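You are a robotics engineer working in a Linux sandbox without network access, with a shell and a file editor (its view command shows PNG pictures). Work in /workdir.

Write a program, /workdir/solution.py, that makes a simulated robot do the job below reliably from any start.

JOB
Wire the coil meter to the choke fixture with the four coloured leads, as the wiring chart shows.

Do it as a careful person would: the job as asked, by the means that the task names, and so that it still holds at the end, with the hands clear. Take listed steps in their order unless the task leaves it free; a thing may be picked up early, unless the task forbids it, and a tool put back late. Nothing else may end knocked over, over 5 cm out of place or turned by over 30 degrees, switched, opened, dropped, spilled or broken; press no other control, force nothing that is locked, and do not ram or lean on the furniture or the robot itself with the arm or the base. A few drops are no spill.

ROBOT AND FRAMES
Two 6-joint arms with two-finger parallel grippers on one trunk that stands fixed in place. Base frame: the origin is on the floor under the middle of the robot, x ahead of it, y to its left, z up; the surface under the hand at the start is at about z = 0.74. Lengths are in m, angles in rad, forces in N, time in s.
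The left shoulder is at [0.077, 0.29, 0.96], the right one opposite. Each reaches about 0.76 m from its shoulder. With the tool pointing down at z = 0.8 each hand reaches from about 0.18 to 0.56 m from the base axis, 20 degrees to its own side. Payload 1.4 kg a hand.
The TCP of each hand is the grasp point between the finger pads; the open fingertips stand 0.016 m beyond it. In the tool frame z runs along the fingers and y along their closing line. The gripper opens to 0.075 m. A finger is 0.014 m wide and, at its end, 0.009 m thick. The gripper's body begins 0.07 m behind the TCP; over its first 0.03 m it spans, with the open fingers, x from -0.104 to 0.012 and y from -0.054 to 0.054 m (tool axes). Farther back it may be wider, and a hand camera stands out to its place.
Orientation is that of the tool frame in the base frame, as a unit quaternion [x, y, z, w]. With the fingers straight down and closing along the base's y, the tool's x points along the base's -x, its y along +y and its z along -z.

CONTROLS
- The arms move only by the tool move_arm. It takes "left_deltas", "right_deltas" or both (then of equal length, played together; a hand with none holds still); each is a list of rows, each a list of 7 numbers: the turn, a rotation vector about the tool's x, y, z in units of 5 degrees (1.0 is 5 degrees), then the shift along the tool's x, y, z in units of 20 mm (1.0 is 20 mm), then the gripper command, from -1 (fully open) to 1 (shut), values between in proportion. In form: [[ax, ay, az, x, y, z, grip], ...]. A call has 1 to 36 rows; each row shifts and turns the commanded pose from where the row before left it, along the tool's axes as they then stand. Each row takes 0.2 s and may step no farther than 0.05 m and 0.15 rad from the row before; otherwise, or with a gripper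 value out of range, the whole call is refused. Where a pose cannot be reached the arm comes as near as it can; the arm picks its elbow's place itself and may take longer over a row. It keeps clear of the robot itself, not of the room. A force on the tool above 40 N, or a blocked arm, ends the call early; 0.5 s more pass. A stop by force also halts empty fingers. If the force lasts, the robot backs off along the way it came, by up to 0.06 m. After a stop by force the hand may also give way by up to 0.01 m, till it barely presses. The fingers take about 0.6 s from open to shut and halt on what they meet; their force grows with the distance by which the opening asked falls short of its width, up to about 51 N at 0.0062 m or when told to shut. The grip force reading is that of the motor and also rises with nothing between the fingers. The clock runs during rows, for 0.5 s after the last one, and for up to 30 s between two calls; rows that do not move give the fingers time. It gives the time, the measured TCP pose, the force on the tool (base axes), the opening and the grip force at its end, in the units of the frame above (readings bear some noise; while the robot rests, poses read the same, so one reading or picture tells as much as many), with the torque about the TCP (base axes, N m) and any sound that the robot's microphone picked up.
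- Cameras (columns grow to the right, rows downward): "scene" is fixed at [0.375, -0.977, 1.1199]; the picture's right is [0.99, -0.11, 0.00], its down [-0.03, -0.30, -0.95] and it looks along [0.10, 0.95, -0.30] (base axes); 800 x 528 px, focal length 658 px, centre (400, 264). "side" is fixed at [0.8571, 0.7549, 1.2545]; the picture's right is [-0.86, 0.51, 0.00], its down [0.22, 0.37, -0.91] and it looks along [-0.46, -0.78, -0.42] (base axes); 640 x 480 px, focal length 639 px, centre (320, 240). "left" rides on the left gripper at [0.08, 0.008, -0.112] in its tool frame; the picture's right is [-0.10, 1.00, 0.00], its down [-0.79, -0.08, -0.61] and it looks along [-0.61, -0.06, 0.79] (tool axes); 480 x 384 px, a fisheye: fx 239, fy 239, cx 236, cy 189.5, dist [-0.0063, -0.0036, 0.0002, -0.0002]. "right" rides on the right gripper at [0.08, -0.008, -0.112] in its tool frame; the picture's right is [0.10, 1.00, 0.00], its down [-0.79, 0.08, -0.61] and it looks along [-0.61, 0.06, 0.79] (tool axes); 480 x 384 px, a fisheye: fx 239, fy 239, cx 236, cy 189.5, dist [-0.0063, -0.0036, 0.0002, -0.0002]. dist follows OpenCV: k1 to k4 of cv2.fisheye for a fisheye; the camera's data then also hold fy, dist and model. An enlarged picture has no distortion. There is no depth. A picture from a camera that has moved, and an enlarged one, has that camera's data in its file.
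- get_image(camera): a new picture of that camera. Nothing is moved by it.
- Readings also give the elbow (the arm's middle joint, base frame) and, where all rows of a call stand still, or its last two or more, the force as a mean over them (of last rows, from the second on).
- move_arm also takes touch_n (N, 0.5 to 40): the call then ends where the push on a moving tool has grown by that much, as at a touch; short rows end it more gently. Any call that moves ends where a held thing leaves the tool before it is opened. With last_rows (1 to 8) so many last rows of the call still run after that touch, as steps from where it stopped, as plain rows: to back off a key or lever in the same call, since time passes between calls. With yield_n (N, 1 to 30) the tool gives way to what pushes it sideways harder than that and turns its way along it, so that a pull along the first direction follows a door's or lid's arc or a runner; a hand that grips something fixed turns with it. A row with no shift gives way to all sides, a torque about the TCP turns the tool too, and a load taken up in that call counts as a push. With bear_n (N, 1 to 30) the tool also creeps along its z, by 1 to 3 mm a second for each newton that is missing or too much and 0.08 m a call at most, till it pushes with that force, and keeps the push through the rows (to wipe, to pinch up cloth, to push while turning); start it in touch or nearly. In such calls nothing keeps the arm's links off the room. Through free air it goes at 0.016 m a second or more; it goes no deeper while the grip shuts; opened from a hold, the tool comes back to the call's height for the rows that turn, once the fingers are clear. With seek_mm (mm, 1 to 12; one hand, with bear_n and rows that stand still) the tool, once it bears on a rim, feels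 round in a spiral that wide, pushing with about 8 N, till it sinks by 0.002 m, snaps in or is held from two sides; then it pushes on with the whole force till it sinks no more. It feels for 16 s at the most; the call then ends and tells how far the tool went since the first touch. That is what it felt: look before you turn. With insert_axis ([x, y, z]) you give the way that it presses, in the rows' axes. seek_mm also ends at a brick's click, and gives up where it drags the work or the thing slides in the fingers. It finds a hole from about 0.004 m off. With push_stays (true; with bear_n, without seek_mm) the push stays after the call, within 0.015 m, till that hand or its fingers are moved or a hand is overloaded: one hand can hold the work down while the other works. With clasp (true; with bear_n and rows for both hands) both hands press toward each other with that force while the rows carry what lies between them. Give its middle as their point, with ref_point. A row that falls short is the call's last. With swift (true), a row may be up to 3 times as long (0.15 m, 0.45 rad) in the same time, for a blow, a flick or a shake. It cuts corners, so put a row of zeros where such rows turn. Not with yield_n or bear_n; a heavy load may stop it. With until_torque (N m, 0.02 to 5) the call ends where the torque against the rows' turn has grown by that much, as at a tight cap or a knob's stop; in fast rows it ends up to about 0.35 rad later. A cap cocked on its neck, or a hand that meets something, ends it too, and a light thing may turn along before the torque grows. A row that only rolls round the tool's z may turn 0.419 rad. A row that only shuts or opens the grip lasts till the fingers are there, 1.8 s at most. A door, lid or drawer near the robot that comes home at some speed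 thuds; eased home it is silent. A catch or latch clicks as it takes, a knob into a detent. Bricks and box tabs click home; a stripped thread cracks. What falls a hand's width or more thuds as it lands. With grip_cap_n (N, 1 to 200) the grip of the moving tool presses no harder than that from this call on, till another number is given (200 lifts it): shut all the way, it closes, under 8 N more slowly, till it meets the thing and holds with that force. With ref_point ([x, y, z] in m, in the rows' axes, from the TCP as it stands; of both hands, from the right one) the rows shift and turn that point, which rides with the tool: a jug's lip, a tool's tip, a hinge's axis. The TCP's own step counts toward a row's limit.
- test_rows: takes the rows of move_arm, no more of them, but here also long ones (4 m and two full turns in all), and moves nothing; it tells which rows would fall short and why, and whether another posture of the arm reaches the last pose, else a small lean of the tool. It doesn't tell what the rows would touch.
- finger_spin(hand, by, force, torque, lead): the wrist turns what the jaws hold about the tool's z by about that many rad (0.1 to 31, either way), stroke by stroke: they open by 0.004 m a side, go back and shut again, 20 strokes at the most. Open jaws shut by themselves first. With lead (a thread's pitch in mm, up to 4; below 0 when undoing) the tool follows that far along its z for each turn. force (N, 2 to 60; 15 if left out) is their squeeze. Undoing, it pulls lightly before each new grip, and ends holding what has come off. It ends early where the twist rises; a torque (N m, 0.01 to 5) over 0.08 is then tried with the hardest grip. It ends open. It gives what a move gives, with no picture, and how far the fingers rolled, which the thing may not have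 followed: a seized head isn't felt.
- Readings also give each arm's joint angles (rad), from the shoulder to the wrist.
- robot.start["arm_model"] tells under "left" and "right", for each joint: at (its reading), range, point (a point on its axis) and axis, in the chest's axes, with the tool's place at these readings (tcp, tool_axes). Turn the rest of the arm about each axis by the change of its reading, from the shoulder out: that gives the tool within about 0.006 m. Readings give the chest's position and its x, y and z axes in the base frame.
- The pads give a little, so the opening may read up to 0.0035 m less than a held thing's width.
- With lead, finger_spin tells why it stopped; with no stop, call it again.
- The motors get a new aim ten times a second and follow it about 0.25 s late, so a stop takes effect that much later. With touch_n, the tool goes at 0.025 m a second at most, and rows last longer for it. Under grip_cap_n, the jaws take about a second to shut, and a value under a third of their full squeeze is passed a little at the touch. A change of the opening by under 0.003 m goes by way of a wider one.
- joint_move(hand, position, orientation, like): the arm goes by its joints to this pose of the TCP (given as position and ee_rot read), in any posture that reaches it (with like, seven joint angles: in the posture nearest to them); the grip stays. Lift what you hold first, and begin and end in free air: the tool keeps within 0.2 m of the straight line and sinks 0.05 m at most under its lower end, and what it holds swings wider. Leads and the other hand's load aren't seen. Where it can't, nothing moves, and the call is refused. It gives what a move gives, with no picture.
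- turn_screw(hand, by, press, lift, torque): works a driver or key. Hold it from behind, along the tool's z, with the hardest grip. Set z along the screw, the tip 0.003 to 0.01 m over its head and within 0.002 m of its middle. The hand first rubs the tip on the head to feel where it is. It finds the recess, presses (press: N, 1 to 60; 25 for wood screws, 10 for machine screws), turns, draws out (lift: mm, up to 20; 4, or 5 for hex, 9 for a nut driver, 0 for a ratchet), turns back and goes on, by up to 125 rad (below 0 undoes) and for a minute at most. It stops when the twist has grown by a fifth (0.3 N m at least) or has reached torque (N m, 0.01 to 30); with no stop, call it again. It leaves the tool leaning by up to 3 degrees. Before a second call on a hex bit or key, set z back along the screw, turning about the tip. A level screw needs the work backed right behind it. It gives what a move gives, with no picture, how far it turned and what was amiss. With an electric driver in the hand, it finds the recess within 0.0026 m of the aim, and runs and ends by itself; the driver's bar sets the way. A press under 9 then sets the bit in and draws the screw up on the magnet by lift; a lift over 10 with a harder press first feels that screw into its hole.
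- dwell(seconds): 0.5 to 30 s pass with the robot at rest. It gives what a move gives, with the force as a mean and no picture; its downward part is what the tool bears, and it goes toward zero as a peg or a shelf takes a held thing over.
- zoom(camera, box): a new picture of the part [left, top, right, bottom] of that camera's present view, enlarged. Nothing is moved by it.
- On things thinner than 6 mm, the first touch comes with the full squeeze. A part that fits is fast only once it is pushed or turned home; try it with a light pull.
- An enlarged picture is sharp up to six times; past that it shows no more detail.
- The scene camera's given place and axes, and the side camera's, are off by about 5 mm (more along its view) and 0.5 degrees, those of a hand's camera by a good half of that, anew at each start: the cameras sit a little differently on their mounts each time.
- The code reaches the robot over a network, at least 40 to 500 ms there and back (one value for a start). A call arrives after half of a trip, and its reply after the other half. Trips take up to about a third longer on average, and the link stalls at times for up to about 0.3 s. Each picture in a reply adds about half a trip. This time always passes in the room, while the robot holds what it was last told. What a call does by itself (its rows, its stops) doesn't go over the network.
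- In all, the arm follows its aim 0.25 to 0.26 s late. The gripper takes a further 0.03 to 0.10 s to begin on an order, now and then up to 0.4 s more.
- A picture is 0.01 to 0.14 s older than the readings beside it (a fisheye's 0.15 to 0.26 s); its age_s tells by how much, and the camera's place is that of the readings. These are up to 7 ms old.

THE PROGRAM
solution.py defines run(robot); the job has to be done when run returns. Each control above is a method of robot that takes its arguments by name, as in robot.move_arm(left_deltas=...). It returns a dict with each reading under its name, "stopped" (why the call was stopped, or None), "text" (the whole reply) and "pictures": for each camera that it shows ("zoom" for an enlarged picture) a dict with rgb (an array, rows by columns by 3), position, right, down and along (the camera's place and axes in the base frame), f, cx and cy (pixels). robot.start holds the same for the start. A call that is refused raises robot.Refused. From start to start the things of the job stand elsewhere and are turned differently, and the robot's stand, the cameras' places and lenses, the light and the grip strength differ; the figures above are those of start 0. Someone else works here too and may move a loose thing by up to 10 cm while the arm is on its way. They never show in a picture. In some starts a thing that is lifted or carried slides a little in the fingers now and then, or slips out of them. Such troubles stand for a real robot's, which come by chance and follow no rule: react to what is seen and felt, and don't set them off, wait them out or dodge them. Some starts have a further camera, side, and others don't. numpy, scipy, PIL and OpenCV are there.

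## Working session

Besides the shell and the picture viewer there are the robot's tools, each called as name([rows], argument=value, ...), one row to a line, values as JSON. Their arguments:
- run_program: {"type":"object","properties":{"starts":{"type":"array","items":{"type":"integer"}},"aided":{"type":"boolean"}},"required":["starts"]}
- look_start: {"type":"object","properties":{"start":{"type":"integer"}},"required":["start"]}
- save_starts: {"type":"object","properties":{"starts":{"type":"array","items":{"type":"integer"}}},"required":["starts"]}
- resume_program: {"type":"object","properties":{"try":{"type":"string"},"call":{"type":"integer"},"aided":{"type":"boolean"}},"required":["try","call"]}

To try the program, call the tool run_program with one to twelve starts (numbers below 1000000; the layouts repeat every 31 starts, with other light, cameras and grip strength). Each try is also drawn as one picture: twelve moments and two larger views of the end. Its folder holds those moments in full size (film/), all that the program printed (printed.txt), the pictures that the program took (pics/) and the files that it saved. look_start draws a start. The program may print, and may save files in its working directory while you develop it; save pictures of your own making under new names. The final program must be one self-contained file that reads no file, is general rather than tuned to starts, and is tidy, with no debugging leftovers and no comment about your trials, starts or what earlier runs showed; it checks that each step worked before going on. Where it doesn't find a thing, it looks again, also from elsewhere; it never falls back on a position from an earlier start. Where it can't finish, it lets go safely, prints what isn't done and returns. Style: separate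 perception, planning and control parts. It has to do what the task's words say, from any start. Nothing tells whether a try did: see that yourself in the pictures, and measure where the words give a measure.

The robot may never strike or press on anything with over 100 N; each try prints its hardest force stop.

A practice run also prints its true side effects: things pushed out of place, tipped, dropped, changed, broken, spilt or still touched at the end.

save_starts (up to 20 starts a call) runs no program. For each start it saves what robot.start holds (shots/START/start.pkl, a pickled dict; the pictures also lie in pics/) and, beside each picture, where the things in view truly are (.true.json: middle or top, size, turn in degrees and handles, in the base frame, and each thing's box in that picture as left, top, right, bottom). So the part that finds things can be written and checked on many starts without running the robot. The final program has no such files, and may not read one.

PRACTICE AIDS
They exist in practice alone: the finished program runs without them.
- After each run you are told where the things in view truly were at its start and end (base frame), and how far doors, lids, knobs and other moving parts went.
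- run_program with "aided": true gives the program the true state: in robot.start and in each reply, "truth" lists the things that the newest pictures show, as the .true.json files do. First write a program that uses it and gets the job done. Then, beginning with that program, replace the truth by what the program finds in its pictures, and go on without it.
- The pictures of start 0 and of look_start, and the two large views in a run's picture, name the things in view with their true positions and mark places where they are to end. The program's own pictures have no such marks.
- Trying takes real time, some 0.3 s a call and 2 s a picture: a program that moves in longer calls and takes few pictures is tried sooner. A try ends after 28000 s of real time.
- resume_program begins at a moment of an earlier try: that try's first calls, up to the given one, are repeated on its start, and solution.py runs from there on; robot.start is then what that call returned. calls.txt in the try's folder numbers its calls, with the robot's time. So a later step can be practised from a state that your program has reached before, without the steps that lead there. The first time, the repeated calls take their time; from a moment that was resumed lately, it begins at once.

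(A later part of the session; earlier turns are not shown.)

```bash
cd /workdir; cat src/p20_panels.py src/p30_plugs.py
```

```text
# ======================================================================
# Perception: letters and digits
# ======================================================================

def glyph_shape(ink):
    blurred = cv2.GaussianBlur(np.asarray(ink, np.float32), (0, 0), 0.6).ravel()
    return unit(blurred - blurred.mean())


def font(*rows):
    return {name: glyph_shape([[".+#".index(c) for c in row.split()[i]] for row in rows])
            for i, name in enumerate("ABCDE12345")}


LABEL_FONT = font(
    "...##... ######.. ..+###+. #####+.. #######+ ..+##... .+####+. .+####+. ....##+. .######.",
    "..+##+.. #######. .######+ #######. #######+ +####... +######+ +######+ ...+##+. +##+++#.",
    "..####.. ##...+#+ +#+...## ##...##+ ##...... #+.##... ##+..+## +#+..### ...###+. +#+.....",
    "..#++#.. ##...+#+ ##...... ##....## ##...... ...##... .....+## .....+#+ ..##+#+. +#+.....",
    "..#+.#.. ##+++##. ##...... ##....## ##++.++. ...##... .....##+ ...+###. .+#.+#+. +######.",
    ".+#..#+. ######+. ##...... ##....## #######. ...##... ....###. ...+###. .+#.+#+. ###++###",
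    ".##++##. ##...+#+ ##...... ##....## ##+++++. ...##... ..+##+.. .....##+ ##..+#+. .....+##",
    ".######. ##....## ##....++ ##....## ##...... ...##... .+##.... .+....## ######## ......##",
    "+#+..+#+ ##....## +##...## ##...##+ ##...... ...##... +##..... ##+..+## ++++###+ ##+..+##",
    "##....## #######+ .######. #######. ######## +++####+ ######## +######+ .....#+. +######+",
    "##....## ######+. ..+###.. #####+.. ######## ######## ######## ..####+. .....#+. .+####..")
CHART_FONT = font(
    ".+####+. +#####+. .+####+. +#####+. +######+ ...+#### .+####+. .+####+. ...####. +######+",
    ".+####+. #######+ +######+ +######+ +######+ +####### +######+ +######+ ..#####. +######+",
    ".######. ###..##+ ###..### +##..### +###.... ######## ###+.### ###..### ..#####. +##.....",
    ".##+###. ###..##+ ###..### +##..### +###.... ...##### ###..### +++..### .+##+##. +#####+.",
    ".##++##. #######. ###..... +##..### +####++. ...##### ....+##+ ...+###+ .##++##. +######+",
    ".##++##. #######. ###..... +##..### +######+ ...##### ....###. ...####. .##.+##. +##..###",
    "+##+.##+ ###..##+ ###..... +##..### +###+... ...##### ..+###.. .....### +##.+##. .....###",
    "+###+##+ ###..### ###..### +##..### +###.... ...##### .+###... ###..### ###+###+ ###..###",
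    "+######+ ###..##+ ###..### +##+.### +###.... ...##### .###.... ###..### ######## ###.+###",
    "###..### #######+ +######+ +######+ +######+ ...##### ######## +######+ ....###. +######+",
    "+#+..+## +#####+. .+####+. +#####+. +######+ ...##### ######## .+####+. ....+##. .+####+.")


def read_glyph(patch, shapes, names):
    """Likeness, from -1 to 1, of the dark mark amid a light upright patch to each name."""
    dark, light = np.percentile(patch, [3, 85])
    ink = np.clip((light - patch) / max(light - dark, 1.0), 0, 1).astype(np.float32)
    count, _, stats, middles = cv2.connectedComponentsWithStats(np.uint8(ink > 0.45))
    if count < 2 or dark > 0.8 * light:
        return np.zeros(len(names))
    off_centre = np.linalg.norm(middles[1:] / patch.shape[::-1] - 0.5, axis=1)
    left, top, width, height, _ = stats[1 + np.argmax(stats[1:, 4] * np.exp(-12 * off_centre ** 2))]
    mark = cv2.resize(ink[top:top + height, left:left + width], (8, 11),
                      interpolation=cv2.INTER_AREA)
    return np.array([glyph_shape(mark) @ shapes[name] for name in names])


# ======================================================================
# Perception: the meter and the fixture
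# ======================================================================

BENCH = 0.74
SOCKET_PITCH = 0.036
LABEL_X, LABEL_HALF = -0.025, 0.009
BOX_FRONT, BOX_BACK, BOX_HALF = -0.0375, 0.1075, 0.098

# A box's frame: origin in the middle socket, x to its back, y to its left, z up.
# plate is the depth of its name plate's middle; parts are (low, high) corners of what stands on it.
BoxKind = namedtuple("BoxKind", "name sockets top plate parts")
METER = BoxKind("meter", "ABCDE", BENCH + 0.048, 0.023,
                (((0.0675, -BOX_HALF, 0), (BOX_BACK, BOX_HALF, 0.06)),))
FIXTURE = BoxKind("fixture", "12345", BENCH + 0.034, 0.016,
                  (((0.04, -0.072, 0), (0.1, 0.072, 0.03)),))
KINDS = (METER, FIXTURE)


def socket_place(index):
    return np.array([0.0, (2 - index) * SOCKET_PITCH, 0.0])


def panel_edges():
    """Edges of the labels and socket rings: points, tangents, and the way to the light side."""
    edges = []
    for index in range(5):
        socket = socket_place(index)
        for out in map(bearing, np.arange(4) * np.pi / 2):
            along = np.cross(UP, out)
            edges += [(socket + [LABEL_X, 0, 0] + LABEL_HALF * out + s * along, along, -out)
                      for s in np.linspace(-0.0065, 0.0065, 6)]
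        for radius, side, count in ((0.0085, 1, 24), (0.00525, -1, 12)):
            edges += [(socket + radius * out, np.cross(UP, out), side * out)
                      for out in map(bearing, np.arange(count) * 2 * np.pi / count)]
    return np.array(edges).transpose(1, 0, 2)


def plate_edges(kind):
    """Edges of the name plate on a box's front, in the same form."""
    middle, left = np.array([BOX_FRONT, 0, -kind.plate]), np.array([0.0, 1.0, 0.0])
    edges = [(middle + s * left + side * 0.008 * UP, left, -side * UP)
             for side in (-1, 1) for s in np.linspace(-0.05, 0.05, 20)]
    edges += [(middle + side * 0.055 * left + s * UP, UP, -side * left)
              for side in (-1, 1) for s in np.linspace(-0.005, 0.005, 6)]
    return np.array(edges).transpose(1, 0, 2)


PANEL_EDGES = panel_edges()
BOX_EDGES = {kind: np.concatenate([PANEL_EDGES, plate_edges(kind)], axis=1) for kind in KINDS}
BoxSighting = namedtuple("BoxSighting", "pose met doubt")


def edge_directions(image):
    """Unit gradients of an image, faded out where it is flat."""
    smooth = cv2.GaussianBlur(image, (0, 0), 0.8)
    slopes = np.dstack([cv2.Sobel(smooth, cv2.CV_32F, 1, 0), cv2.Sobel(smooth, cv2.CV_32F, 0, 1)])
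    return slopes / (np.linalg.norm(slopes, axis=2, keepdims=True) + 30)


def match_edges(directions, pixels, normals):
    """How well a pattern of edges fits at each place of its origin."""
    corner = np.minimum(np.floor(pixels.min(axis=0)), 0).astype(int)
    cells = np.round(pixels - corner).astype(int)
    pattern = np.zeros((*(np.maximum(cells.max(axis=0), -corner)[::-1] + 1), 2), np.float32)
    np.add.at(pattern, (cells[:, 1], cells[:, 0]), normals / len(cells))
    return sum(cv2.filter2D(directions[..., k], -1, pattern[..., k], anchor=tuple(map(int, -corner)),
                            borderType=cv2.BORDER_CONSTANT) for k in (0, 1))


def panel_guesses(view, kind):
    """Likely poses of rows of five sockets anywhere in a view from above."""
    plan = Plan(view, kind.top, 0.0016)
    directions = edge_directions(plan.of(view.green)) * plan.valid[..., None]
    points, _, rising = np.split(PANEL_EDGES, 5, axis=1)[2]
    best, trials = np.zeros(plan.valid.shape, np.float32), np.zeros((*plan.valid.shape, 2))
    for rough in np.radians(np.arange(-48, 49, 12)):
        turn = rotation(rough * UP)
        single = match_edges(directions, (points @ turn.T)[:, :2] / plan.cell,
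                             (rising @ turn.T)[:, :2])
        single = 0.1 * (single + cv2.dilate(single, np.ones((3, 3))))
        for yaw in rough + np.radians([-4.5, -1.5, 1.5, 4.5]):
            for scale in (0.88, 0.92, 0.96, 1.0, 1.04, 1.08, 1.13):
                step = bearing(yaw + np.pi / 2)[1::-1] * SOCKET_PITCH * scale / plan.cell
                score = sum(np.roll(single, np.round(k * step).astype(int), (0, 1))
                            for k in range(-2, 3))
                trials[score > best] = yaw, scale
                best = np.maximum(best, score)
    for cell in peaks(best, 0.03 / plan.cell, 0.2)[:5]:
        yaw, scale = trials[cell]
        yield Pose(view.pose.p + (plan.points[cell] - view.pose.p) / scale, rotation(yaw * UP))


def align_box(view, kind, guess, reach):
    """Shift a box's expected pose across the view, by up to reach, to where its edges are."""
    points, tangents, rising = BOX_EDGES[kind]
    pixels, normals = edge_normals(view, guess.apply(points), tangents @ guess.R.T,
                                   rising @ guess.R.T)
    shown = view.shows(pixels, -40)
    if shown.sum() < 30:
        return guess
    shrink = min(1.0, 1500 / view.scale_at(guess.p))
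    directions = edge_directions(cv2.resize(view.green, None, fx=shrink, fy=shrink,
                                            interpolation=cv2.INTER_AREA))
    middle = np.clip(np.round(pixels[shown].mean(axis=0)), 0, view.size - 1)
    rows, columns = np.indices(directions.shape[:2])
    distance = np.hypot(columns / shrink - middle[0], rows / shrink - middle[1])
    favour = 1 - 0.3 * (distance / (reach * view.scale_at(guess.p))) ** 4
    best, result = 0, guess
    for roll in np.radians([0, -1.5, 1.5, -3, 3]):
        turn = rotation(roll * UP)[:2, :2]
        for scale in (1.0, 0.97, 1.03):
            spread = (pixels[shown] - middle) @ turn.T * scale
            score = np.maximum(match_edges(directions, spread * shrink, normals[shown]), 0) * favour
            if score.max() > best:
                best = score.max()
                place = (np.array(np.unravel_index(score.argmax(), score.shape)[::-1]) + 0.5)
                rays = view.rays(spread + place / shrink - 0.5)
                swing = Rotation.align_vectors(rays, view.rays(pixels[shown]))[0].as_matrix()
                result = guess.turned(swing, view.pose.p)
                result.p = view.pose.p + (result.p - view.pose.p) / scale
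    return result


def fit_box(view, kind, guess):
    """Fit a box to the edges of a view; met counts the edge points that were found."""
    points, tangents, rising = BOX_EDGES[kind]

    def outline(pose):
        eye = pose.local(view.pose.p)
        faces = np.where(points[:, 2] < 0, eye[0] < BOX_FRONT - 0.03, eye[2] > 0.004)
        return pose.apply(points), tangents @ pose.R.T, rising @ pose.R.T, faces.astype(float)

    coarse = np.clip(0.003 * view.scale_at(guess.p), 2.5, 6)
    fit = fit_outline(view, view.green, outline, guess, [0.02] * 3 + [0.08] * 3,
                      [coarse, coarse, 0.75 * coarse, 2, 2, 1.5, 1.5], 4)
    return BoxSighting(fit.pose, int(fit.met.sum()), fit.doubt)


def labels_agree(view, kind, pose):
    """How many labels read as they should, less those that read as another one."""
    across, down = np.meshgrid(*[np.linspace(0.008, -0.008, 48)] * 2)
    label = np.stack([down + LABEL_X, across, 0 * down], axis=-1)
    votes = 0
    for index in range(5):
        pixels = view.project(pose.apply(label + socket_place(index)))
        if view.shows(pixels).all():
            likeness = read_glyph(sample(view.green, pixels), LABEL_FONT, kind.sockets)
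            if likeness.max() > 0.6:
                votes += 1 if likeness.argmax() == index else -1
    return votes


def kind_by_colour(view, pose):
    """The meter is teal and much darker than its labels; the fixture is light grey."""
    between = [socket_place(k + 0.5) + [x, 0, 0] for k in range(4) for x in (-0.025, -0.01, 0.005)]
    body = np.median(sample(view.rgb, view.project(pose.apply([between])))[0], axis=0)
    return METER if body[0] < 0.72 * body[1] else FIXTURE


def find_box(view, kind):
    """Search a whole view from above for a box; it may be out by a socket or two."""
    found = [fit_box(view, kind, guess) for guess in panel_guesses(view, kind)
             if kind_by_colour(view, guess) is kind]
    return max((seen for seen in found if seen.met > 150), key=lambda seen: seen.met, default=None)


def measure_box(view, kind, guess, reach):
    """Fit a box near its expected pose, with the labels telling which socket is which."""
    first = fit_box(view, kind, align_box(view, kind, guess, reach))
    for shift in (0, 1, -1, 2, -2):
        pose = first.pose @ Pose([0, shift * SOCKET_PITCH, 0])
        if first.met > 60 and labels_agree(view, kind, pose) >= 1:
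            return fit_box(view, kind, pose) if shift else first
    return None


# ======================================================================
# Perception: the fingers
# ======================================================================

# A finger's outline as its camera sees it: tool x, distance out from the pad, tool z.
FINGER_CORNERS = 1e-3 * np.array([[7.6, 15.95, -36.2], [5.9, 7.47, -11.35], [6.2, 2.58, 14.8],
                                  [6.2, 0, 14.8], [-6.7, 0, 14.8], [-28, 0, -15.2]])


def finger_edges(opening):
    edges = []
    for side in (-1, 1):
        corners = (FINGER_CORNERS + [0, opening / 2, 0]) * [1, side, 1]
        for k, count, out in ((0, 16, (0, side, 0)), (1, 16, (0, side, 0)), (2, 3, (0, 0, 1)),
                              (4, 16, (0, -side, 0))):
            run = corners[k + 1] - corners[k]
            edges += [(corners[k] + share * run, unit(run), out)
                      for share in np.linspace(0, 1, count + 4)[2:-2]]
    return np.array(edges).transpose(1, 0, 2)


def locate_camera(view, opening):
    """Where a hand camera truly sits, from its view of the fingers (all in the tool frame)."""
    points, tangents, rising = finger_edges(opening)
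    image = 50 * np.log(view.rgb.max(axis=2) + 15)
    _, normals = edge_normals(view, points, tangents, rising)
    ahead, sideways = unit(-view.pose.p), np.array([0.0, 1.0, 0.0])
    grid = np.stack(np.meshgrid(np.arange(-18, 19, 2), *[np.arange(-12, 13)] * 2), axis=-1)
    shifts = 1e-3 * grid.reshape(-1, 3) @ [ahead, np.cross(ahead, sideways), sideways]
    pixels = view.project(points + shifts[:, None])
    smooth = cv2.GaussianBlur(image, (0, 0), 1.5)
    contrast = sample(smooth, pixels + 2.5 * normals) - sample(smooth, pixels - 2.5 * normals)
    guess = Pose(shifts[np.clip(contrast, -20, 20).mean(axis=1).argmax()])
    fit = fit_outline(view, image,
                      lambda pose: (pose.apply(points), tangents, rising, np.ones(len(points))),
                      guess, [0.01] * 3 + [1e-5] * 3, [4, 3, 2, 1.5], 4)
    return view.pose.p - fit.pose.p if fit.met.mean() > 0.55 else None


# ======================================================================
# Perception: the plugs
# ======================================================================

# A plug's frame: origin where the pin leaves the body, z along the pin.
PLUG_RADIUS, PLUG_LENGTH, SLEEVE_LENGTH = 0.0065, 0.03, 0.01
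PIN_LENGTH = 0.014
COLOURS = ("red", "yellow", "blue", "green")


def tint(rgb, colour):
    """How strongly pixels have a lead's colour: about 50 on the lead, under 10 elsewhere."""
    r, g, b = np.moveaxis(rgb, -1, 0)
    excess = {"red": r - np.maximum(g, b) - 1.5 * np.maximum(g - b, 0),
              "yellow": np.minimum(r, g) - b - np.abs(r - g),
              "blue": b - np.maximum(r, g),
              "green": 1.3 * (g - np.maximum(r, b))}[colour]
    return (100 * np.maximum(excess, 0) / (np.maximum(np.maximum(r, g), b) + 15)).astype(np.float32)


def coloured(rgb, colour):
    """From 0 to 1: whether pixels belong to a lead of this colour."""
    return np.clip((tint(rgb, colour) - 12) / 16, 0, 1)


def lying_plug(place, pin_heading):
    """The pose of a plug on its side, with x upwards."""
    pin = bearing(pin_heading)
    return Pose(place, np.column_stack([UP, np.cross(pin, UP), pin]))


def upright_plug(socket, azimuth, gap):
    """The pose of a plug whose body is by gap over a socket, with x against the azimuth."""
    back = -bearing(azimuth)
    return Pose(socket + gap * UP, np.column_stack([back, np.cross(-UP, back), -UP]))


def middle_of(plug):
    return plug.apply([0, 0, -PLUG_LENGTH / 2])


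def tip_of(plug):
    return plug.apply([0, 0, PIN_LENGTH])


def plug_outline(eye, pose, bare):
    """A plug's silhouette as seen from the eye; its body's sides show for the length bare."""
    eye = pose.local(eye)
    distance = np.hypot(*eye[:2])
    near, side = bearing(heading(eye)), bearing(heading(eye) + np.pi / 2)
    edges = []
    for sign in (-1, 1):
        across = sign * side
        edges += [(PLUG_RADIUS * (across + near * PLUG_RADIUS / distance) - z * UP, UP, -across)
                  for z in np.arange(0.0015, bare - 0.001, 0.001)]
        edges += [(across * (0.004 - 0.0012 * share) - (PLUG_LENGTH + share * SLEEVE_LENGTH) * UP,
                   UP, -across) for share in np.linspace(0.25, 0.85, 6)]
        for z, outwards, shares in ((0, 1, np.linspace(0.42, 0.8, 6)),
                                    (-PLUG_LENGTH, -1, np.linspace(0.68, 0.78, 3))):
            half = -near if outwards * (eye[2] - z) > 0 else near
            for share in shares:
                out = share * across + np.sqrt(1 - share ** 2) * half
                edges.append((0.92 * PLUG_RADIUS * out + z * UP, np.cross(UP, out), -outwards * UP))
    points, tangents, rising = np.array(edges).transpose(1, 0, 2)
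    return pose.apply(points), tangents @ pose.R.T, rising @ pose.R.T, np.ones(len(points))


def fit_plug(view, colour, guess, spread, bare=PLUG_LENGTH):
    """Fit a plug to its colour's edges. Its size tells little, so it stays in the guess's y-z plane."""
    scale = view.scale_at(guess.p)
    wide = max(3.0, 0.0022 * scale)
    fit = fit_outline(view, tint(view.rgb, colour),
                      lambda pose: plug_outline(view.pose.p, pose, bare),
                      guess, spread, [wide, 0.7 * wide, max(0.4 * wide, 2.5), 2.5], 2.0)
    middle, normal = middle_of(fit.pose), guess.R[:, 0]
    ray = middle - view.pose.p
    return fit._replace(pose=fit.pose.shifted(ray * ((middle_of(guess) - middle) @ normal) / (ray @ normal)))


def plug_patch():
    """Points in a plug's y-z plane with weights: positive where its colour is, else negative."""
    def block(ys, zs, weight):
        y, z = (v.ravel() for v in np.meshgrid(ys, zs))
        return np.column_stack([0 * y, y, z, np.full(len(y), weight / len(y))])

    return np.vstack([
        block(np.linspace(-0.0045, 0.0045, 7), np.linspace(-0.028, -0.002, 18), 0.85),
        block([-0.001, 0, 0.001], np.linspace(-0.044, -0.032, 9), 0.15),
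        block(np.linspace(-0.005, 0.005, 7), np.linspace(0.003, 0.013, 8), -0.4),
        block([-0.0115, -0.01, 0.01, 0.0115], np.linspace(-0.028, -0.002, 14), -0.4),
        block([-0.0075, -0.006, 0.006, 0.0075], np.linspace(-0.044, -0.036, 6), -0.5)])


PLUG_PATCH = plug_patch()


def plug_likeness(view, mask, poses):
    """From 0 to 1: how well a colour mask shows a plug at each pose, seen from its x side."""
    pixels = view.project([pose.apply(PLUG_PATCH[:, :3]) for pose in poses])
    return sample(mask, pixels) @ PLUG_PATCH[:, 3]


def plug_guesses(view, colour, level):
    """Likely poses of plugs that lie on a level anywhere in a view from above."""
    plan = Plan(view, level + PLUG_RADIUS, 0.00125)
    mask = plan.of(coloured(view.rgb, colour)) * plan.valid
    thick = cv2.GaussianBlur(mask, (0, 0), 0.0035 / plan.cell)
    cells = np.argwhere(thick > 0.55)
    if not len(cells):
        return []
    cells = cells[::1 + len(cells) // 4000]
    headings = np.radians(np.arange(0, 360, 7.5))
    scores = []
    for pin in headings:
        offsets = lying_plug(bearing(pin) * PLUG_LENGTH / 2, pin).apply(PLUG_PATCH[:, :3])
        scores.append(sample(mask, cells[:, None, ::-1] + offsets[:, :2] / plan.cell)
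                      @ PLUG_PATCH[:, 3])
    best, pins = np.zeros(mask.shape), np.zeros(mask.shape)
    best[tuple(cells.T)] = np.max(scores, axis=0)
    pins[tuple(cells.T)] = headings[np.argmax(scores, axis=0)]
    return [(best[cell], lying_plug(plan.points[cell] + bearing(pins[cell]) * PLUG_LENGTH / 2,
                                    pins[cell]))
            for cell in peaks(best, 0.007 / plan.cell, 0.5)[:6]]


def track_plug(view, colour, expected, reach):
    """A lying plug within reach of where it is expected, measured closely; or None."""
    def unlikeness(guess):
        distance, angle = expected.gap(guess[1])
        return distance / reach + 0.15 * angle - guess[0]

    guesses = [guess for guess in plug_guesses(view, colour, expected.p[2] - PLUG_RADIUS)
               if np.linalg.norm(middle_of(guess[1]) - middle_of(expected)) < reach]
    for _, guess in sorted(guesses, key=unlikeness)[:2]:
        fit = fit_plug(view, colour, guess, [0.006, 0.003, 0.004, 0.12, 0.03, 1e-4])
        note("track", colour, fit.met.mean(), (fit.pose.p - expected.p) * 1e3, fit.pose.p, heading(fit.pose.R[:, 2]) * 57.3, fit.pose.R[2, 2] * 57.3)  # DEV
        if fit.met.mean() > 0.55:
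            return lying_plug([*fit.pose.p[:2], expected.p[2]], heading(fit.pose.R[:, 2]))
    return None


def standing_gap(view, colour, socket):
    """How far the body of the plug in a socket is above the panel; None if there is none."""
    azimuth = heading(socket - view.pose.p)
    poses = [upright_plug(socket, azimuth, gap) for gap in np.arange(-0.002, 0.0141, 0.001)]
    likeness = plug_likeness(view, coloured(view.rgb, colour), poses)
    if likeness.max() < 0.45:
        return None
    fit = fit_plug(view, colour, poses[likeness.argmax()], [0.004, 0.0015, 0.004, 0.03, 0.01, 1e-4])
    note("gap", colour, likeness.max(), likeness.argmax() - 2, fit.met.mean(), (fit.pose.p - socket) * 1e3)  # DEV
    return fit.pose.p[2] - socket[2] if fit.met.mean() > 0.4 else None


def find_held_plug(view, colour, guess):
    """The plug between the fingers, which may have slid or swung there; None if it is gone."""
    middle = guess.apply([0, 0, -0.012])
    poses = [guess.turned(rotation(swing * guess.R[:, 1]), middle) @ Pose([0, aside, slide])
             for swing in np.radians([0, -15, 15, -30, 30, -45, 45])
             for slide in np.arange(-0.016, 0.0161, 0.001) for aside in (0, -0.001, 0.001)]
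    cost = np.array([0.1 * guess.gap(pose)[1] + 2 * guess.gap(pose)[0] for pose in poses])
    likeness = plug_likeness(view, coloured(view.rgb, colour), poses) - cost
    if likeness.max() < 0.45:
        return None
    pose = poses[likeness.argmax()]
    moved = guess.gap(pose)[0] > 0.0025 or guess.gap(pose)[1] > 0.1
    eye, tip = pose.local([view.pose.p, FINGER_CORNERS[3]])
    bare = -(eye + (tip - eye) * eye[0] / (eye[0] - tip[0]))[2] - 0.0005
    spread = [0.004, 0.002, 0.004, 0.03, 0.2 if moved else 0.04, 1e-4]
    fit = fit_plug(view, colour, pose, spread, min(bare, PLUG_LENGTH))
    note("held", likeness.max(), moved, fit.met.mean(), guess.local(fit.pose.p) * 1e3, rotation_vector(guess.R.T @ fit.pose.R) * 57.3)  # DEV
    return fit.pose if fit.met.mean() > 0.4 else None
```

```bash
cd /workdir; cat src/p40_chart.py src/p45_estimate.py src/p50_room.py src/p55_grips.py
```

```text
# ======================================================================
# Perception: the wiring chart
# ======================================================================

def bar_candidates(view, colour):
    """End points of the largest long, straight patches of a colour."""
    count, labels, stats, _ = cv2.connectedComponentsWithStats(
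        np.uint8(coloured(view.rgb, colour) > 0.6))
    bars = []
    for k in 1 + np.argsort(-stats[1:, 4])[:5]:
        pixels = np.argwhere(labels == k)[:, ::-1]
        middle = pixels.mean(axis=0)
        if len(pixels) > 60:
            _, spread, axes = np.linalg.svd(pixels - middle, full_matrices=False)
            along = (pixels - middle) @ axes[0]
            if 4 * spread[1] < spread[0] < 20 * spread[1]:
                bars.append(np.array([pixels[along < along.min() + 2].mean(axis=0),
                                      pixels[along > along.max() - 2].mean(axis=0)]))
    return bars


def find_chart(view):
    """The chart's colours from the top down, and a map from (share of a bar, row) to rays.

    The rays are given in a level frame that looks towards the chart: right, down, ahead.
    """
    best, least = None, 0.06
    for bars in itertools.product(*[bar_candidates(view, colour) for colour in COLOURS]):
        rays = view.rays(np.array(bars))
        ahead = unit(rays.mean(axis=(0, 1)))
        right = unit(np.cross(ahead, UP))
        frame = np.array([right, np.cross(ahead, right), ahead])
        flat = rays @ frame.T
        flat = flat[..., :2] / np.maximum(flat[..., 2:], 0.05)
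        flat = np.array([bar[np.argsort(bar[:, 0])] for bar in flat])
        order = np.argsort(flat[..., 1].mean(axis=1))
        grid = np.array([(end, row) for row in range(4) for end in (0, 1)], float)
        warp, _ = cv2.findHomography(flat[order].reshape(-1, 2), grid)
        if warp is not None and abs(np.linalg.det(warp)) > 1e-9:
            misses = cv2.perspectiveTransform(flat[order].reshape(1, -1, 2), warp)[0] - grid
            error = np.abs(misses * [1, 0.25]).max()
            if error < least:
                warp = np.linalg.inv(warp)
                warp *= np.sign(warp[2] @ [0.5, 1.5, 1])
                best, least = ([COLOURS[k] for k in order], frame.T @ warp), error
    return best


def chart_pixels(view, warp, shares, rows):
    share, row = np.meshgrid(shares, rows)
    return view.project(view.pose.p + unit(np.stack([share, row, 0 * row + 1], axis=-1) @ warp.T))


def chart_extent(view):
    """The middle and the size of the chart's table in a picture, in pixels; or None."""
    chart = find_chart(view)
    if chart is None:
        return None
    corners = chart_pixels(view, chart[1], [-0.45, 1.45], [-0.9, 3.9]).reshape(-1, 2)
    return (corners.min(axis=0) + corners.max(axis=0)) / 2, np.ptp(corners, axis=0).max()


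def read_chart(view):
    """For each colour, the index of its socket on the meter and on the fixture; or None."""
    chart = find_chart(view)
    if chart is None:
        return None
    colours, warp = chart
    wiring = {colour: {} for colour in colours}
    for kind, share in ((METER, -0.19), (FIXTURE, 1.18)):
        for row, colour in enumerate(colours):
            pixels = chart_pixels(view, warp, share + np.linspace(-0.11, 0.11, 64),
                                  row + np.linspace(-0.5, 0.5, 64))
            likeness = read_glyph(sample(view.green, pixels), CHART_FONT, kind.sockets)
            second, first = np.sort(likeness)[-2:]
            if first < 0.75 or first < second + 0.1 or not view.shows(pixels[32, 32]):
                return None
            wiring[colour][kind] = int(likeness.argmax())
        if len({ends[kind] for ends in wiring.values()}) < len(colours):
            return None
    return wiring


# ======================================================================
# Perception: where the hands and the boxes truly are
# ======================================================================

class Estimate:
    """A Kalman filter for the offset in each joint's reading and for the place of each box.

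    The boxes stand level and at known heights, so every sighting of one also tells how the
    hand that saw it is truly placed.
    """

    SLOTS = {"left": np.arange(0, 6), "right": np.arange(6, 12),
             METER: np.arange(12, 15), FIXTURE: np.arange(15, 18)}

    def __init__(self):
        self.state, self.doubt, self.found = np.zeros(18), np.eye(18), set()

    def add_arm(self, side, chain, reading):
        shift = chain.jacobian(reading, chain.pose(reading).p)[:3]
        self.doubt[np.ix_(*[self.SLOTS[side]] * 2)] = np.linalg.inv(
            np.eye(6) / 0.05 ** 2 + shift.T @ shift / 0.008 ** 2)

    def offsets(self, side):
        return self.state[self.SLOTS[side]]

    def box(self, kind):
        x, y, yaw = self.state[self.SLOTS[kind]]
        return Pose([x, y, kind.top], rotation(yaw * UP))

    def observe(self, side, chain, reading, kind, sighting):
        """Take in a sighting, given in the tool frame; False if it cannot be true."""
        arm, box = self.SLOTS[side], self.SLOTS[kind]
        for moved in (False, True)[kind not in self.found:]:
            prior, doubt = self.state.copy(), self.doubt.copy()
            doubt[arm, arm] += 0.001 ** 2
            doubt[box, box] += np.array([0.0004, 0.0004, 0.003]) ** 2
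            if moved:
                seen = chain.pose(reading + prior[arm]) @ sighting.pose
                prior[box] = *seen.p[:2], heading(seen.R[:, 0])
                doubt[box], doubt[:, box] = 0, 0
                doubt[box, box] = 1
            state = prior
            for _ in range(3):
                seen = chain.pose(reading + state[arm]) @ sighting.pose
                x, y, yaw = state[box]
                miss = np.r_[[x, y, kind.top] - seen.p, rotation_vector(rotation(yaw * UP) @ seen.R.T)]
                slopes = np.zeros((6, 18))
                slopes[:, arm] = chain.jacobian(reading + state[arm], seen.p)
                slopes[[0, 1, 5], box] = -1
                axes = np.kron(np.eye(2), seen.R)
                noise = (9 * axes @ sighting.doubt @ axes.T + np.diag([0.0007] * 3 + [0.004] * 3) ** 2
                         + 0.002 ** 2 * slopes[:, arm] @ slopes[:, arm].T)
                surprise = miss + slopes @ (state - prior)
                weight = np.linalg.inv(slopes @ doubt @ slopes.T + noise)
                gain = doubt @ slopes.T @ weight
                state = prior + gain @ surprise
            note("observe", side, kind.name, moved, sighting.met, miss * 1e3, surprise @ weight @ surprise, state[arm] * 57.3, state[box])  # DEV
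            if surprise @ weight @ surprise < 35:
                self.state, self.doubt = state, doubt - gain @ slopes @ doubt
                self.found.add(kind)
                return True
        return False


# ======================================================================
# Planning: room for the hands
# ======================================================================

FINGERTIP, FINGER_HALF = 0.0148, 0.0065
Block = namedtuple("Block", "pose low high")


def tool_axes(azimuth, tilt):
    """Fingers down and leaning by tilt towards the azimuth, with the camera behind them."""
    return rotation(azimuth * UP) @ rotation([0, -tilt, 0]) @ np.diag([-1.0, 1.0, -1.0])


def hand_shape(opening):
    """Balls that fill out a hand: x, y, z in the tool frame, and radius."""
    balls = []
    for z in np.linspace(FINGERTIP, -0.054, 9):
        half = np.interp(z, [-0.036, -0.011, FINGERTIP], [0.008, 0.0038, 0.0013])
        rear = np.interp(z, [-0.054, -0.015, FINGERTIP], [-0.095, -0.028, -FINGER_HALF])
        balls += [(x, side * (opening / 2 + half), z, half) for side in (-1, 1)
                  for x in np.linspace(rear + 2 * half, FINGER_HALF, 2 + int(-rear / 0.012))]
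    balls += [(x, y, -0.085, 0.022) for x in np.linspace(-0.09, 0, 4)
              for y in np.linspace(-0.04, 0.04, 4)]
    balls += [(-0.044, 0, z, 0.04) for z in (-0.12, -0.15, -0.18)]
    balls += [(x, 0, -0.134, 0.016) for x in (0.02, 0.045, 0.07)] + [(0.096, 0, -0.131, 0.024)]
    return np.array(balls)


class Room:
    """What the hands have to keep clear of: trunk, bench, boxes, plugs and the bench's back."""

    TRUNK = Block(Pose(np.zeros(3)), (-1, -0.42, 0), (0.14, 0.42, 0.89))
    TABLE = Block(Pose(np.zeros(3)), (-1, -2, 0), (2, 2, BENCH - 0.006))
    UNEXPLORED = Block(Pose(np.zeros(3)), (0.3, -2, 0), (2, 2, BENCH + 0.11))

    def __init__(self, boxes, standing=(), lying=()):
        self.boxes = [Block(pose, low, high) for kind, pose in boxes.items() for low, high in
                      (((BOX_FRONT, -BOX_HALF, BENCH - kind.top), (BOX_BACK, BOX_HALF, 0)),
                       *kind.parts)]
        back = boxes[METER].p[0] + BOX_BACK + 0.025 if METER in boxes else 0.55
        self.back = Block(Pose([back, 0, BENCH], rotation([0, 0.45, 0])), (0, -2, -1), (1, 2, 1))
        r = PLUG_RADIUS
        self.standing = [Block(pose, (-r, -r, -PLUG_LENGTH - 0.015), (r, r, 0)) for pose in standing]
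        self.lying = [Block(pose, (-r, -r, -PLUG_LENGTH), (r, r, 0)) for pose in lying]
        self.blocks = [self.TRUNK, self.TABLE, self.back, *self.boxes, *self.standing]
        if len(boxes) < len(KINDS):
            self.blocks.append(self.UNEXPLORED)

    @staticmethod
    def distances(points, blocks):
        """From each point to the nearest block; negative inside one."""
        nearest = np.full(len(points), np.inf)
        for pose, low, high in blocks:
            local = pose.local(points)
            out = np.maximum(low - local, local - high)
            nearest = np.minimum(nearest, np.linalg.norm(np.maximum(out, 0), axis=1)
                                 + np.minimum(out.max(axis=1), 0))
        return nearest

    def clearance(self, tool, opening, blocks=None):
        """How far a hand is from touching anything."""
        balls = hand_shape(round(opening, 3))
        return float(np.min(self.distances(tool.apply(balls[:, :3]), blocks or self.blocks)
                            - balls[:, 3]))

    def in_sight(self, eye, point):
        line = np.linspace(point, eye, 80)
        return self.distances(line, [self.TRUNK, self.back, *self.boxes, *self.standing]).min() > 0


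class Arm:
    """An arm as the planner sees it, in true joint angles."""

    ELBOW = (0.5, 2.95)

    def __init__(self, side, chain, estimate):
        self.side, self.chain, self.estimate = side, chain, estimate

    @property
    def offsets(self):
        return self.estimate.offsets(self.side)

    def limits(self, margin):
        low = self.chain.limits[:, 0] + np.maximum(self.offsets, 0)
        high = self.chain.limits[:, 1] + np.minimum(self.offsets, 0)
        low[2], high[2] = self.ELBOW
        return low + margin, high - margin

    def nearest(self, pose, margin=0.03):
        return np.clip(self.chain.angles(pose), *self.limits(margin))

    def reaches(self, pose, margin=0.05):
        q, (low, high) = self.chain.angles(pose), self.limits(margin)
        return bool(np.all((low <= q) & (q <= high)))

    def outward(self, point):
        """The heading from the shoulder to a point."""
        return heading(point - self.chain.points[0])

    def line(self, start, goal):
        """Joint angles along the straight way between two poses."""
        distance, angle = start.gap(goal)
        count = 1 + int(max(distance / 0.03, angle / 0.12))
        return [self.nearest(start.towards(goal, (k + 1) / count)) for k in range(count)]

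    def raised(self, pose, opening, floor):
        """Joint angles above a pose with all of the hand over a floor, and leaning less."""
        balls = hand_shape(round(opening, 3))
        lean, q = pose.R[:, 2], self.nearest(pose)
        tilt = angle_between(lean, -UP)
        eased = pose.turned(rotation(unit(np.cross(lean, -UP)) * max(tilt - 0.6, 0)), pose.p)
        for _ in range(4):
            short = floor - np.min(self.chain.pose(q).apply(balls[:, :3])[:, 2] - balls[:, 3])
            if short > 0.004:
                eased = eased.shifted(short * UP)
                q = self.nearest(eased)
        return q

    def route(self, room, start, goal, opening, lowest):
        """Joint angles that lead over everything, and at least as high as lowest, to the goal."""
        best, widest = None, -np.inf
        for floor in np.arange(lowest, BENCH + 0.24, 0.03):
            up, down = (self.raised(pose, opening, floor) for pose in (start, goal))
            count = 2 + int(np.abs(down - up).max() / 0.08)
            margin = min(room.clearance(self.chain.pose(q), opening)
                         for q in np.linspace(up, down, count))
            if margin > widest:
                best, widest = (up, down), margin
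            if margin > 0.03:
                break
        up, down = best
        return [*self.line(start, self.chain.pose(up)), down, *self.line(self.chain.pose(down), goal)]

    def viewpoint(self, room, target, distance, tilts=(10, 20, 30, 0, 40), swing=0.0):
        """A pose from which the hand's camera sees a target clear of the fingers."""
        sight, camera = unit(np.array([-0.3, 0, 0.95])), np.array([0.08, 0, -0.112])
        for back in (0, -0.04, 0.04, 0.08):
            for tilt in np.radians(tilts):
                for share in (0.5, 0, 1):
                    axes = tool_axes(share * self.outward(target) + swing, tilt)
                    pose = Pose(target - axes @ (camera + (distance + back) * sight), axes)
                    if self.reaches(pose) and room.clearance(pose, 0.075) > 0.03:
                        return pose
        return None


# ======================================================================
# Planning: taking, turning over and plugging in
# ======================================================================
# A lying plug is taken with the fingers leaning towards its pin, so that a quarter turn of the
# wrist stands it upright. That grip pushes it in until it stands by itself; a steeper grip then
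# presses it home. A plug that cannot be taken that way is first laid down where it can.

TAKING_TILT = np.radians(-32)
GRIP_PLACE, TIP_MARGIN = 0.014, 0.0013
FIRST_STOP, SEATED_GAP = 0.004, 0.0018
STAND_FORCE, HOME_FORCE = 5.5, 18.0
PASSING_OPENING = 0.026
JOINT_STIFFNESS = np.array([80.0, 80.0, 80.0, 10.0, 10.0, 10.0])

Grip = namedtuple("Grip", "tilt reversed")
PLUGGING_GRIP = Grip(TAKING_TILT, False)
MOVING_GRIPS = [Grip(np.radians(tilt), reverse) for reverse in (False, True)
                for tilt in (0, 12, -12, 24, 34)]
Pick = namedtuple("Pick", "arm plug grip spot")


def grip_pose(plug, grip, lift=0.0):
    """The tool's pose on a lying plug, with the fingertips by lift above what it lies on."""
    axes = tool_axes(heading(plug.R[:, 2]) + (0 if grip.reversed else np.pi), grip.tilt)
    height = lift + TIP_MARGIN + FINGER_HALF * abs(np.sin(grip.tilt))
    tip = plug.apply([0, 0, -GRIP_PLACE]) + (height - PLUG_RADIUS) * UP
    return Pose(tip - FINGERTIP * axes[:, 2], axes)


def loaded(arm, q, point, force):
    """How much farther the soft joints have to be sent to push with a force at a point."""
    return arm.chain.jacobian(q, point)[:3].T @ force / JOINT_STIFFNESS


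def can_press(arm, room, tool, socket, force):
    """Whether the arm reaches a pose, and the farther pose that makes it push, with room to spare."""
    if not arm.reaches(tool) or room.clearance(tool, PASSING_OPENING) < 0.002:
        return False
    q = arm.chain.angles(tool)
    farther = arm.chain.pose(q + loaded(arm, q, socket, -force * UP))
    return arm.reaches(farther, 0.02) and room.clearance(farther, 0.013, [Room.TRUNK]) > 0.008


def homing_pose(arm, room, socket, azimuth):
    """The steepest grip on a standing plug that can press it home."""
    for tilt in np.radians([20, 26, 32, 38, 44]):
        axes = tool_axes(azimuth, tilt)
        tool = Pose(socket + (FIRST_STOP + GRIP_PLACE) * UP - FINGERTIP * axes[:, 2], axes)
        if can_press(arm, room, tool, socket, HOME_FORCE):
            return tool
    return None


def plugging_azimuth(arm, room, box, socket, held=None):
    """The direction from which an arm best brings a plug to a socket; None if it cannot."""
    lying = lying_plug(np.zeros(3), np.pi)
    held = held or grip_pose(lying, PLUGGING_GRIP).inverse() @ lying
    square, outward = heading(box.R[:, 0]), arm.outward(socket)
    for azimuth in sorted(square + np.radians(np.arange(-50, 51, 5)),
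                          key=lambda a: (a - square) ** 2 + 0.6 * (a - outward) ** 2):
        tool = upright_plug(socket, azimuth, FIRST_STOP) @ held.inverse()
        if (can_press(arm, room, tool, socket, STAND_FORCE)
                and arm.reaches(tool.shifted(0.04 * UP)) and homing_pose(arm, room, socket, azimuth)):
            return azimuth
    return None


def can_take(arm, room, plug, grip, slack=0.0):
    tool = grip_pose(plug, grip, 0.004)
    return (all(arm.reaches(tool.shifted(up * UP), 0.03 + 5 * slack) for up in (0, 0.02))
            and room.clearance(tool, 0.03, [room.TRUNK, room.back, *room.boxes, *room.standing])
            > 0.003 + slack)


def laying_spots(room, plug, socket, mate, bench):
    """Free places on the bench for a plug, those that call for the least change first."""
    others = [block for block in room.lying if block.pose is not plug]
    spots = []
    for x, y in itertools.product(np.arange(bench.front + 0.035, 0.46, 0.015),
                                  np.arange(bench.right, bench.left, 0.03)):
        place = np.array([x, y, BENCH + PLUG_RADIUS])
        if mate is None or np.linalg.norm(place - mate) < 0.36:
            cost = np.linalg.norm(place - plug.p) + 0.4 * np.linalg.norm(place - socket)
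            spots += [(cost + 0.05 * abs(turn) + 0.07 * abs(wrap(np.pi + turn - heading(plug.R[:, 2]))),
                       place, turn) for turn in np.radians(np.arange(-75, 76, 15))]
    for _, place, turn in sorted(spots, key=lambda spot: spot[0]):
        spot = lying_plug(place, np.pi + turn)
        if room.distances(spot.apply([[0, 0, 0.01], [0, 0, -0.03]]), others + room.boxes).min() > 0.03:
            yield spot


def plan_pick(arms, room, plugs, box, socket, mate, bench):
    """Which arm takes which plug and how, and where it lays the plug if it cannot plug it in."""
    pluggers = [arm for arm in arms if plugging_azimuth(arm, room, box, socket) is not None]
    plugs = sorted(plugs, key=lambda plug: np.linalg.norm(plug.p - socket))
    for plug, arm in itertools.product(plugs, pluggers):
        if plug.p[2] < BENCH + 0.02 and can_take(arm, room, plug, PLUGGING_GRIP, 0.002):
            return Pick(arm, plug, PLUGGING_GRIP, None)
    for plug in plugs:
        holds = [(arm, grip) for grip in MOVING_GRIPS for arm in arms if can_take(arm, room, plug, grip, 0.002)]
        for spot in laying_spots(room, plug, socket, mate, bench) if holds and pluggers else ():
            if any(can_take(arm, room, spot, PLUGGING_GRIP, 0.015) for arm in pluggers):
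                for arm, grip in holds:
                    if can_take(arm, room, spot, grip, 0.005):
                        return Pick(arm, plug, grip, spot)
    return None


def centred(held):
    """A plug's pose in the hand once the closing fingers have squared it up between them."""
    pin = unit(held.R[:, 2] * [1, 0, 1])
    return held.turned(turn_onto(held.R[:, 2], pin), middle_of(held)).shifted([0, -middle_of(held)[1], 0])


def loose_plugs(view, colour, room, least):
    """Rough poses of the plugs that a wide view shows on the bench, best first."""
    return [plug for likeness, plug in plug_guesses(view, colour, BENCH)
            if likeness > least and room.in_sight(view.pose.p, middle_of(plug))]
```

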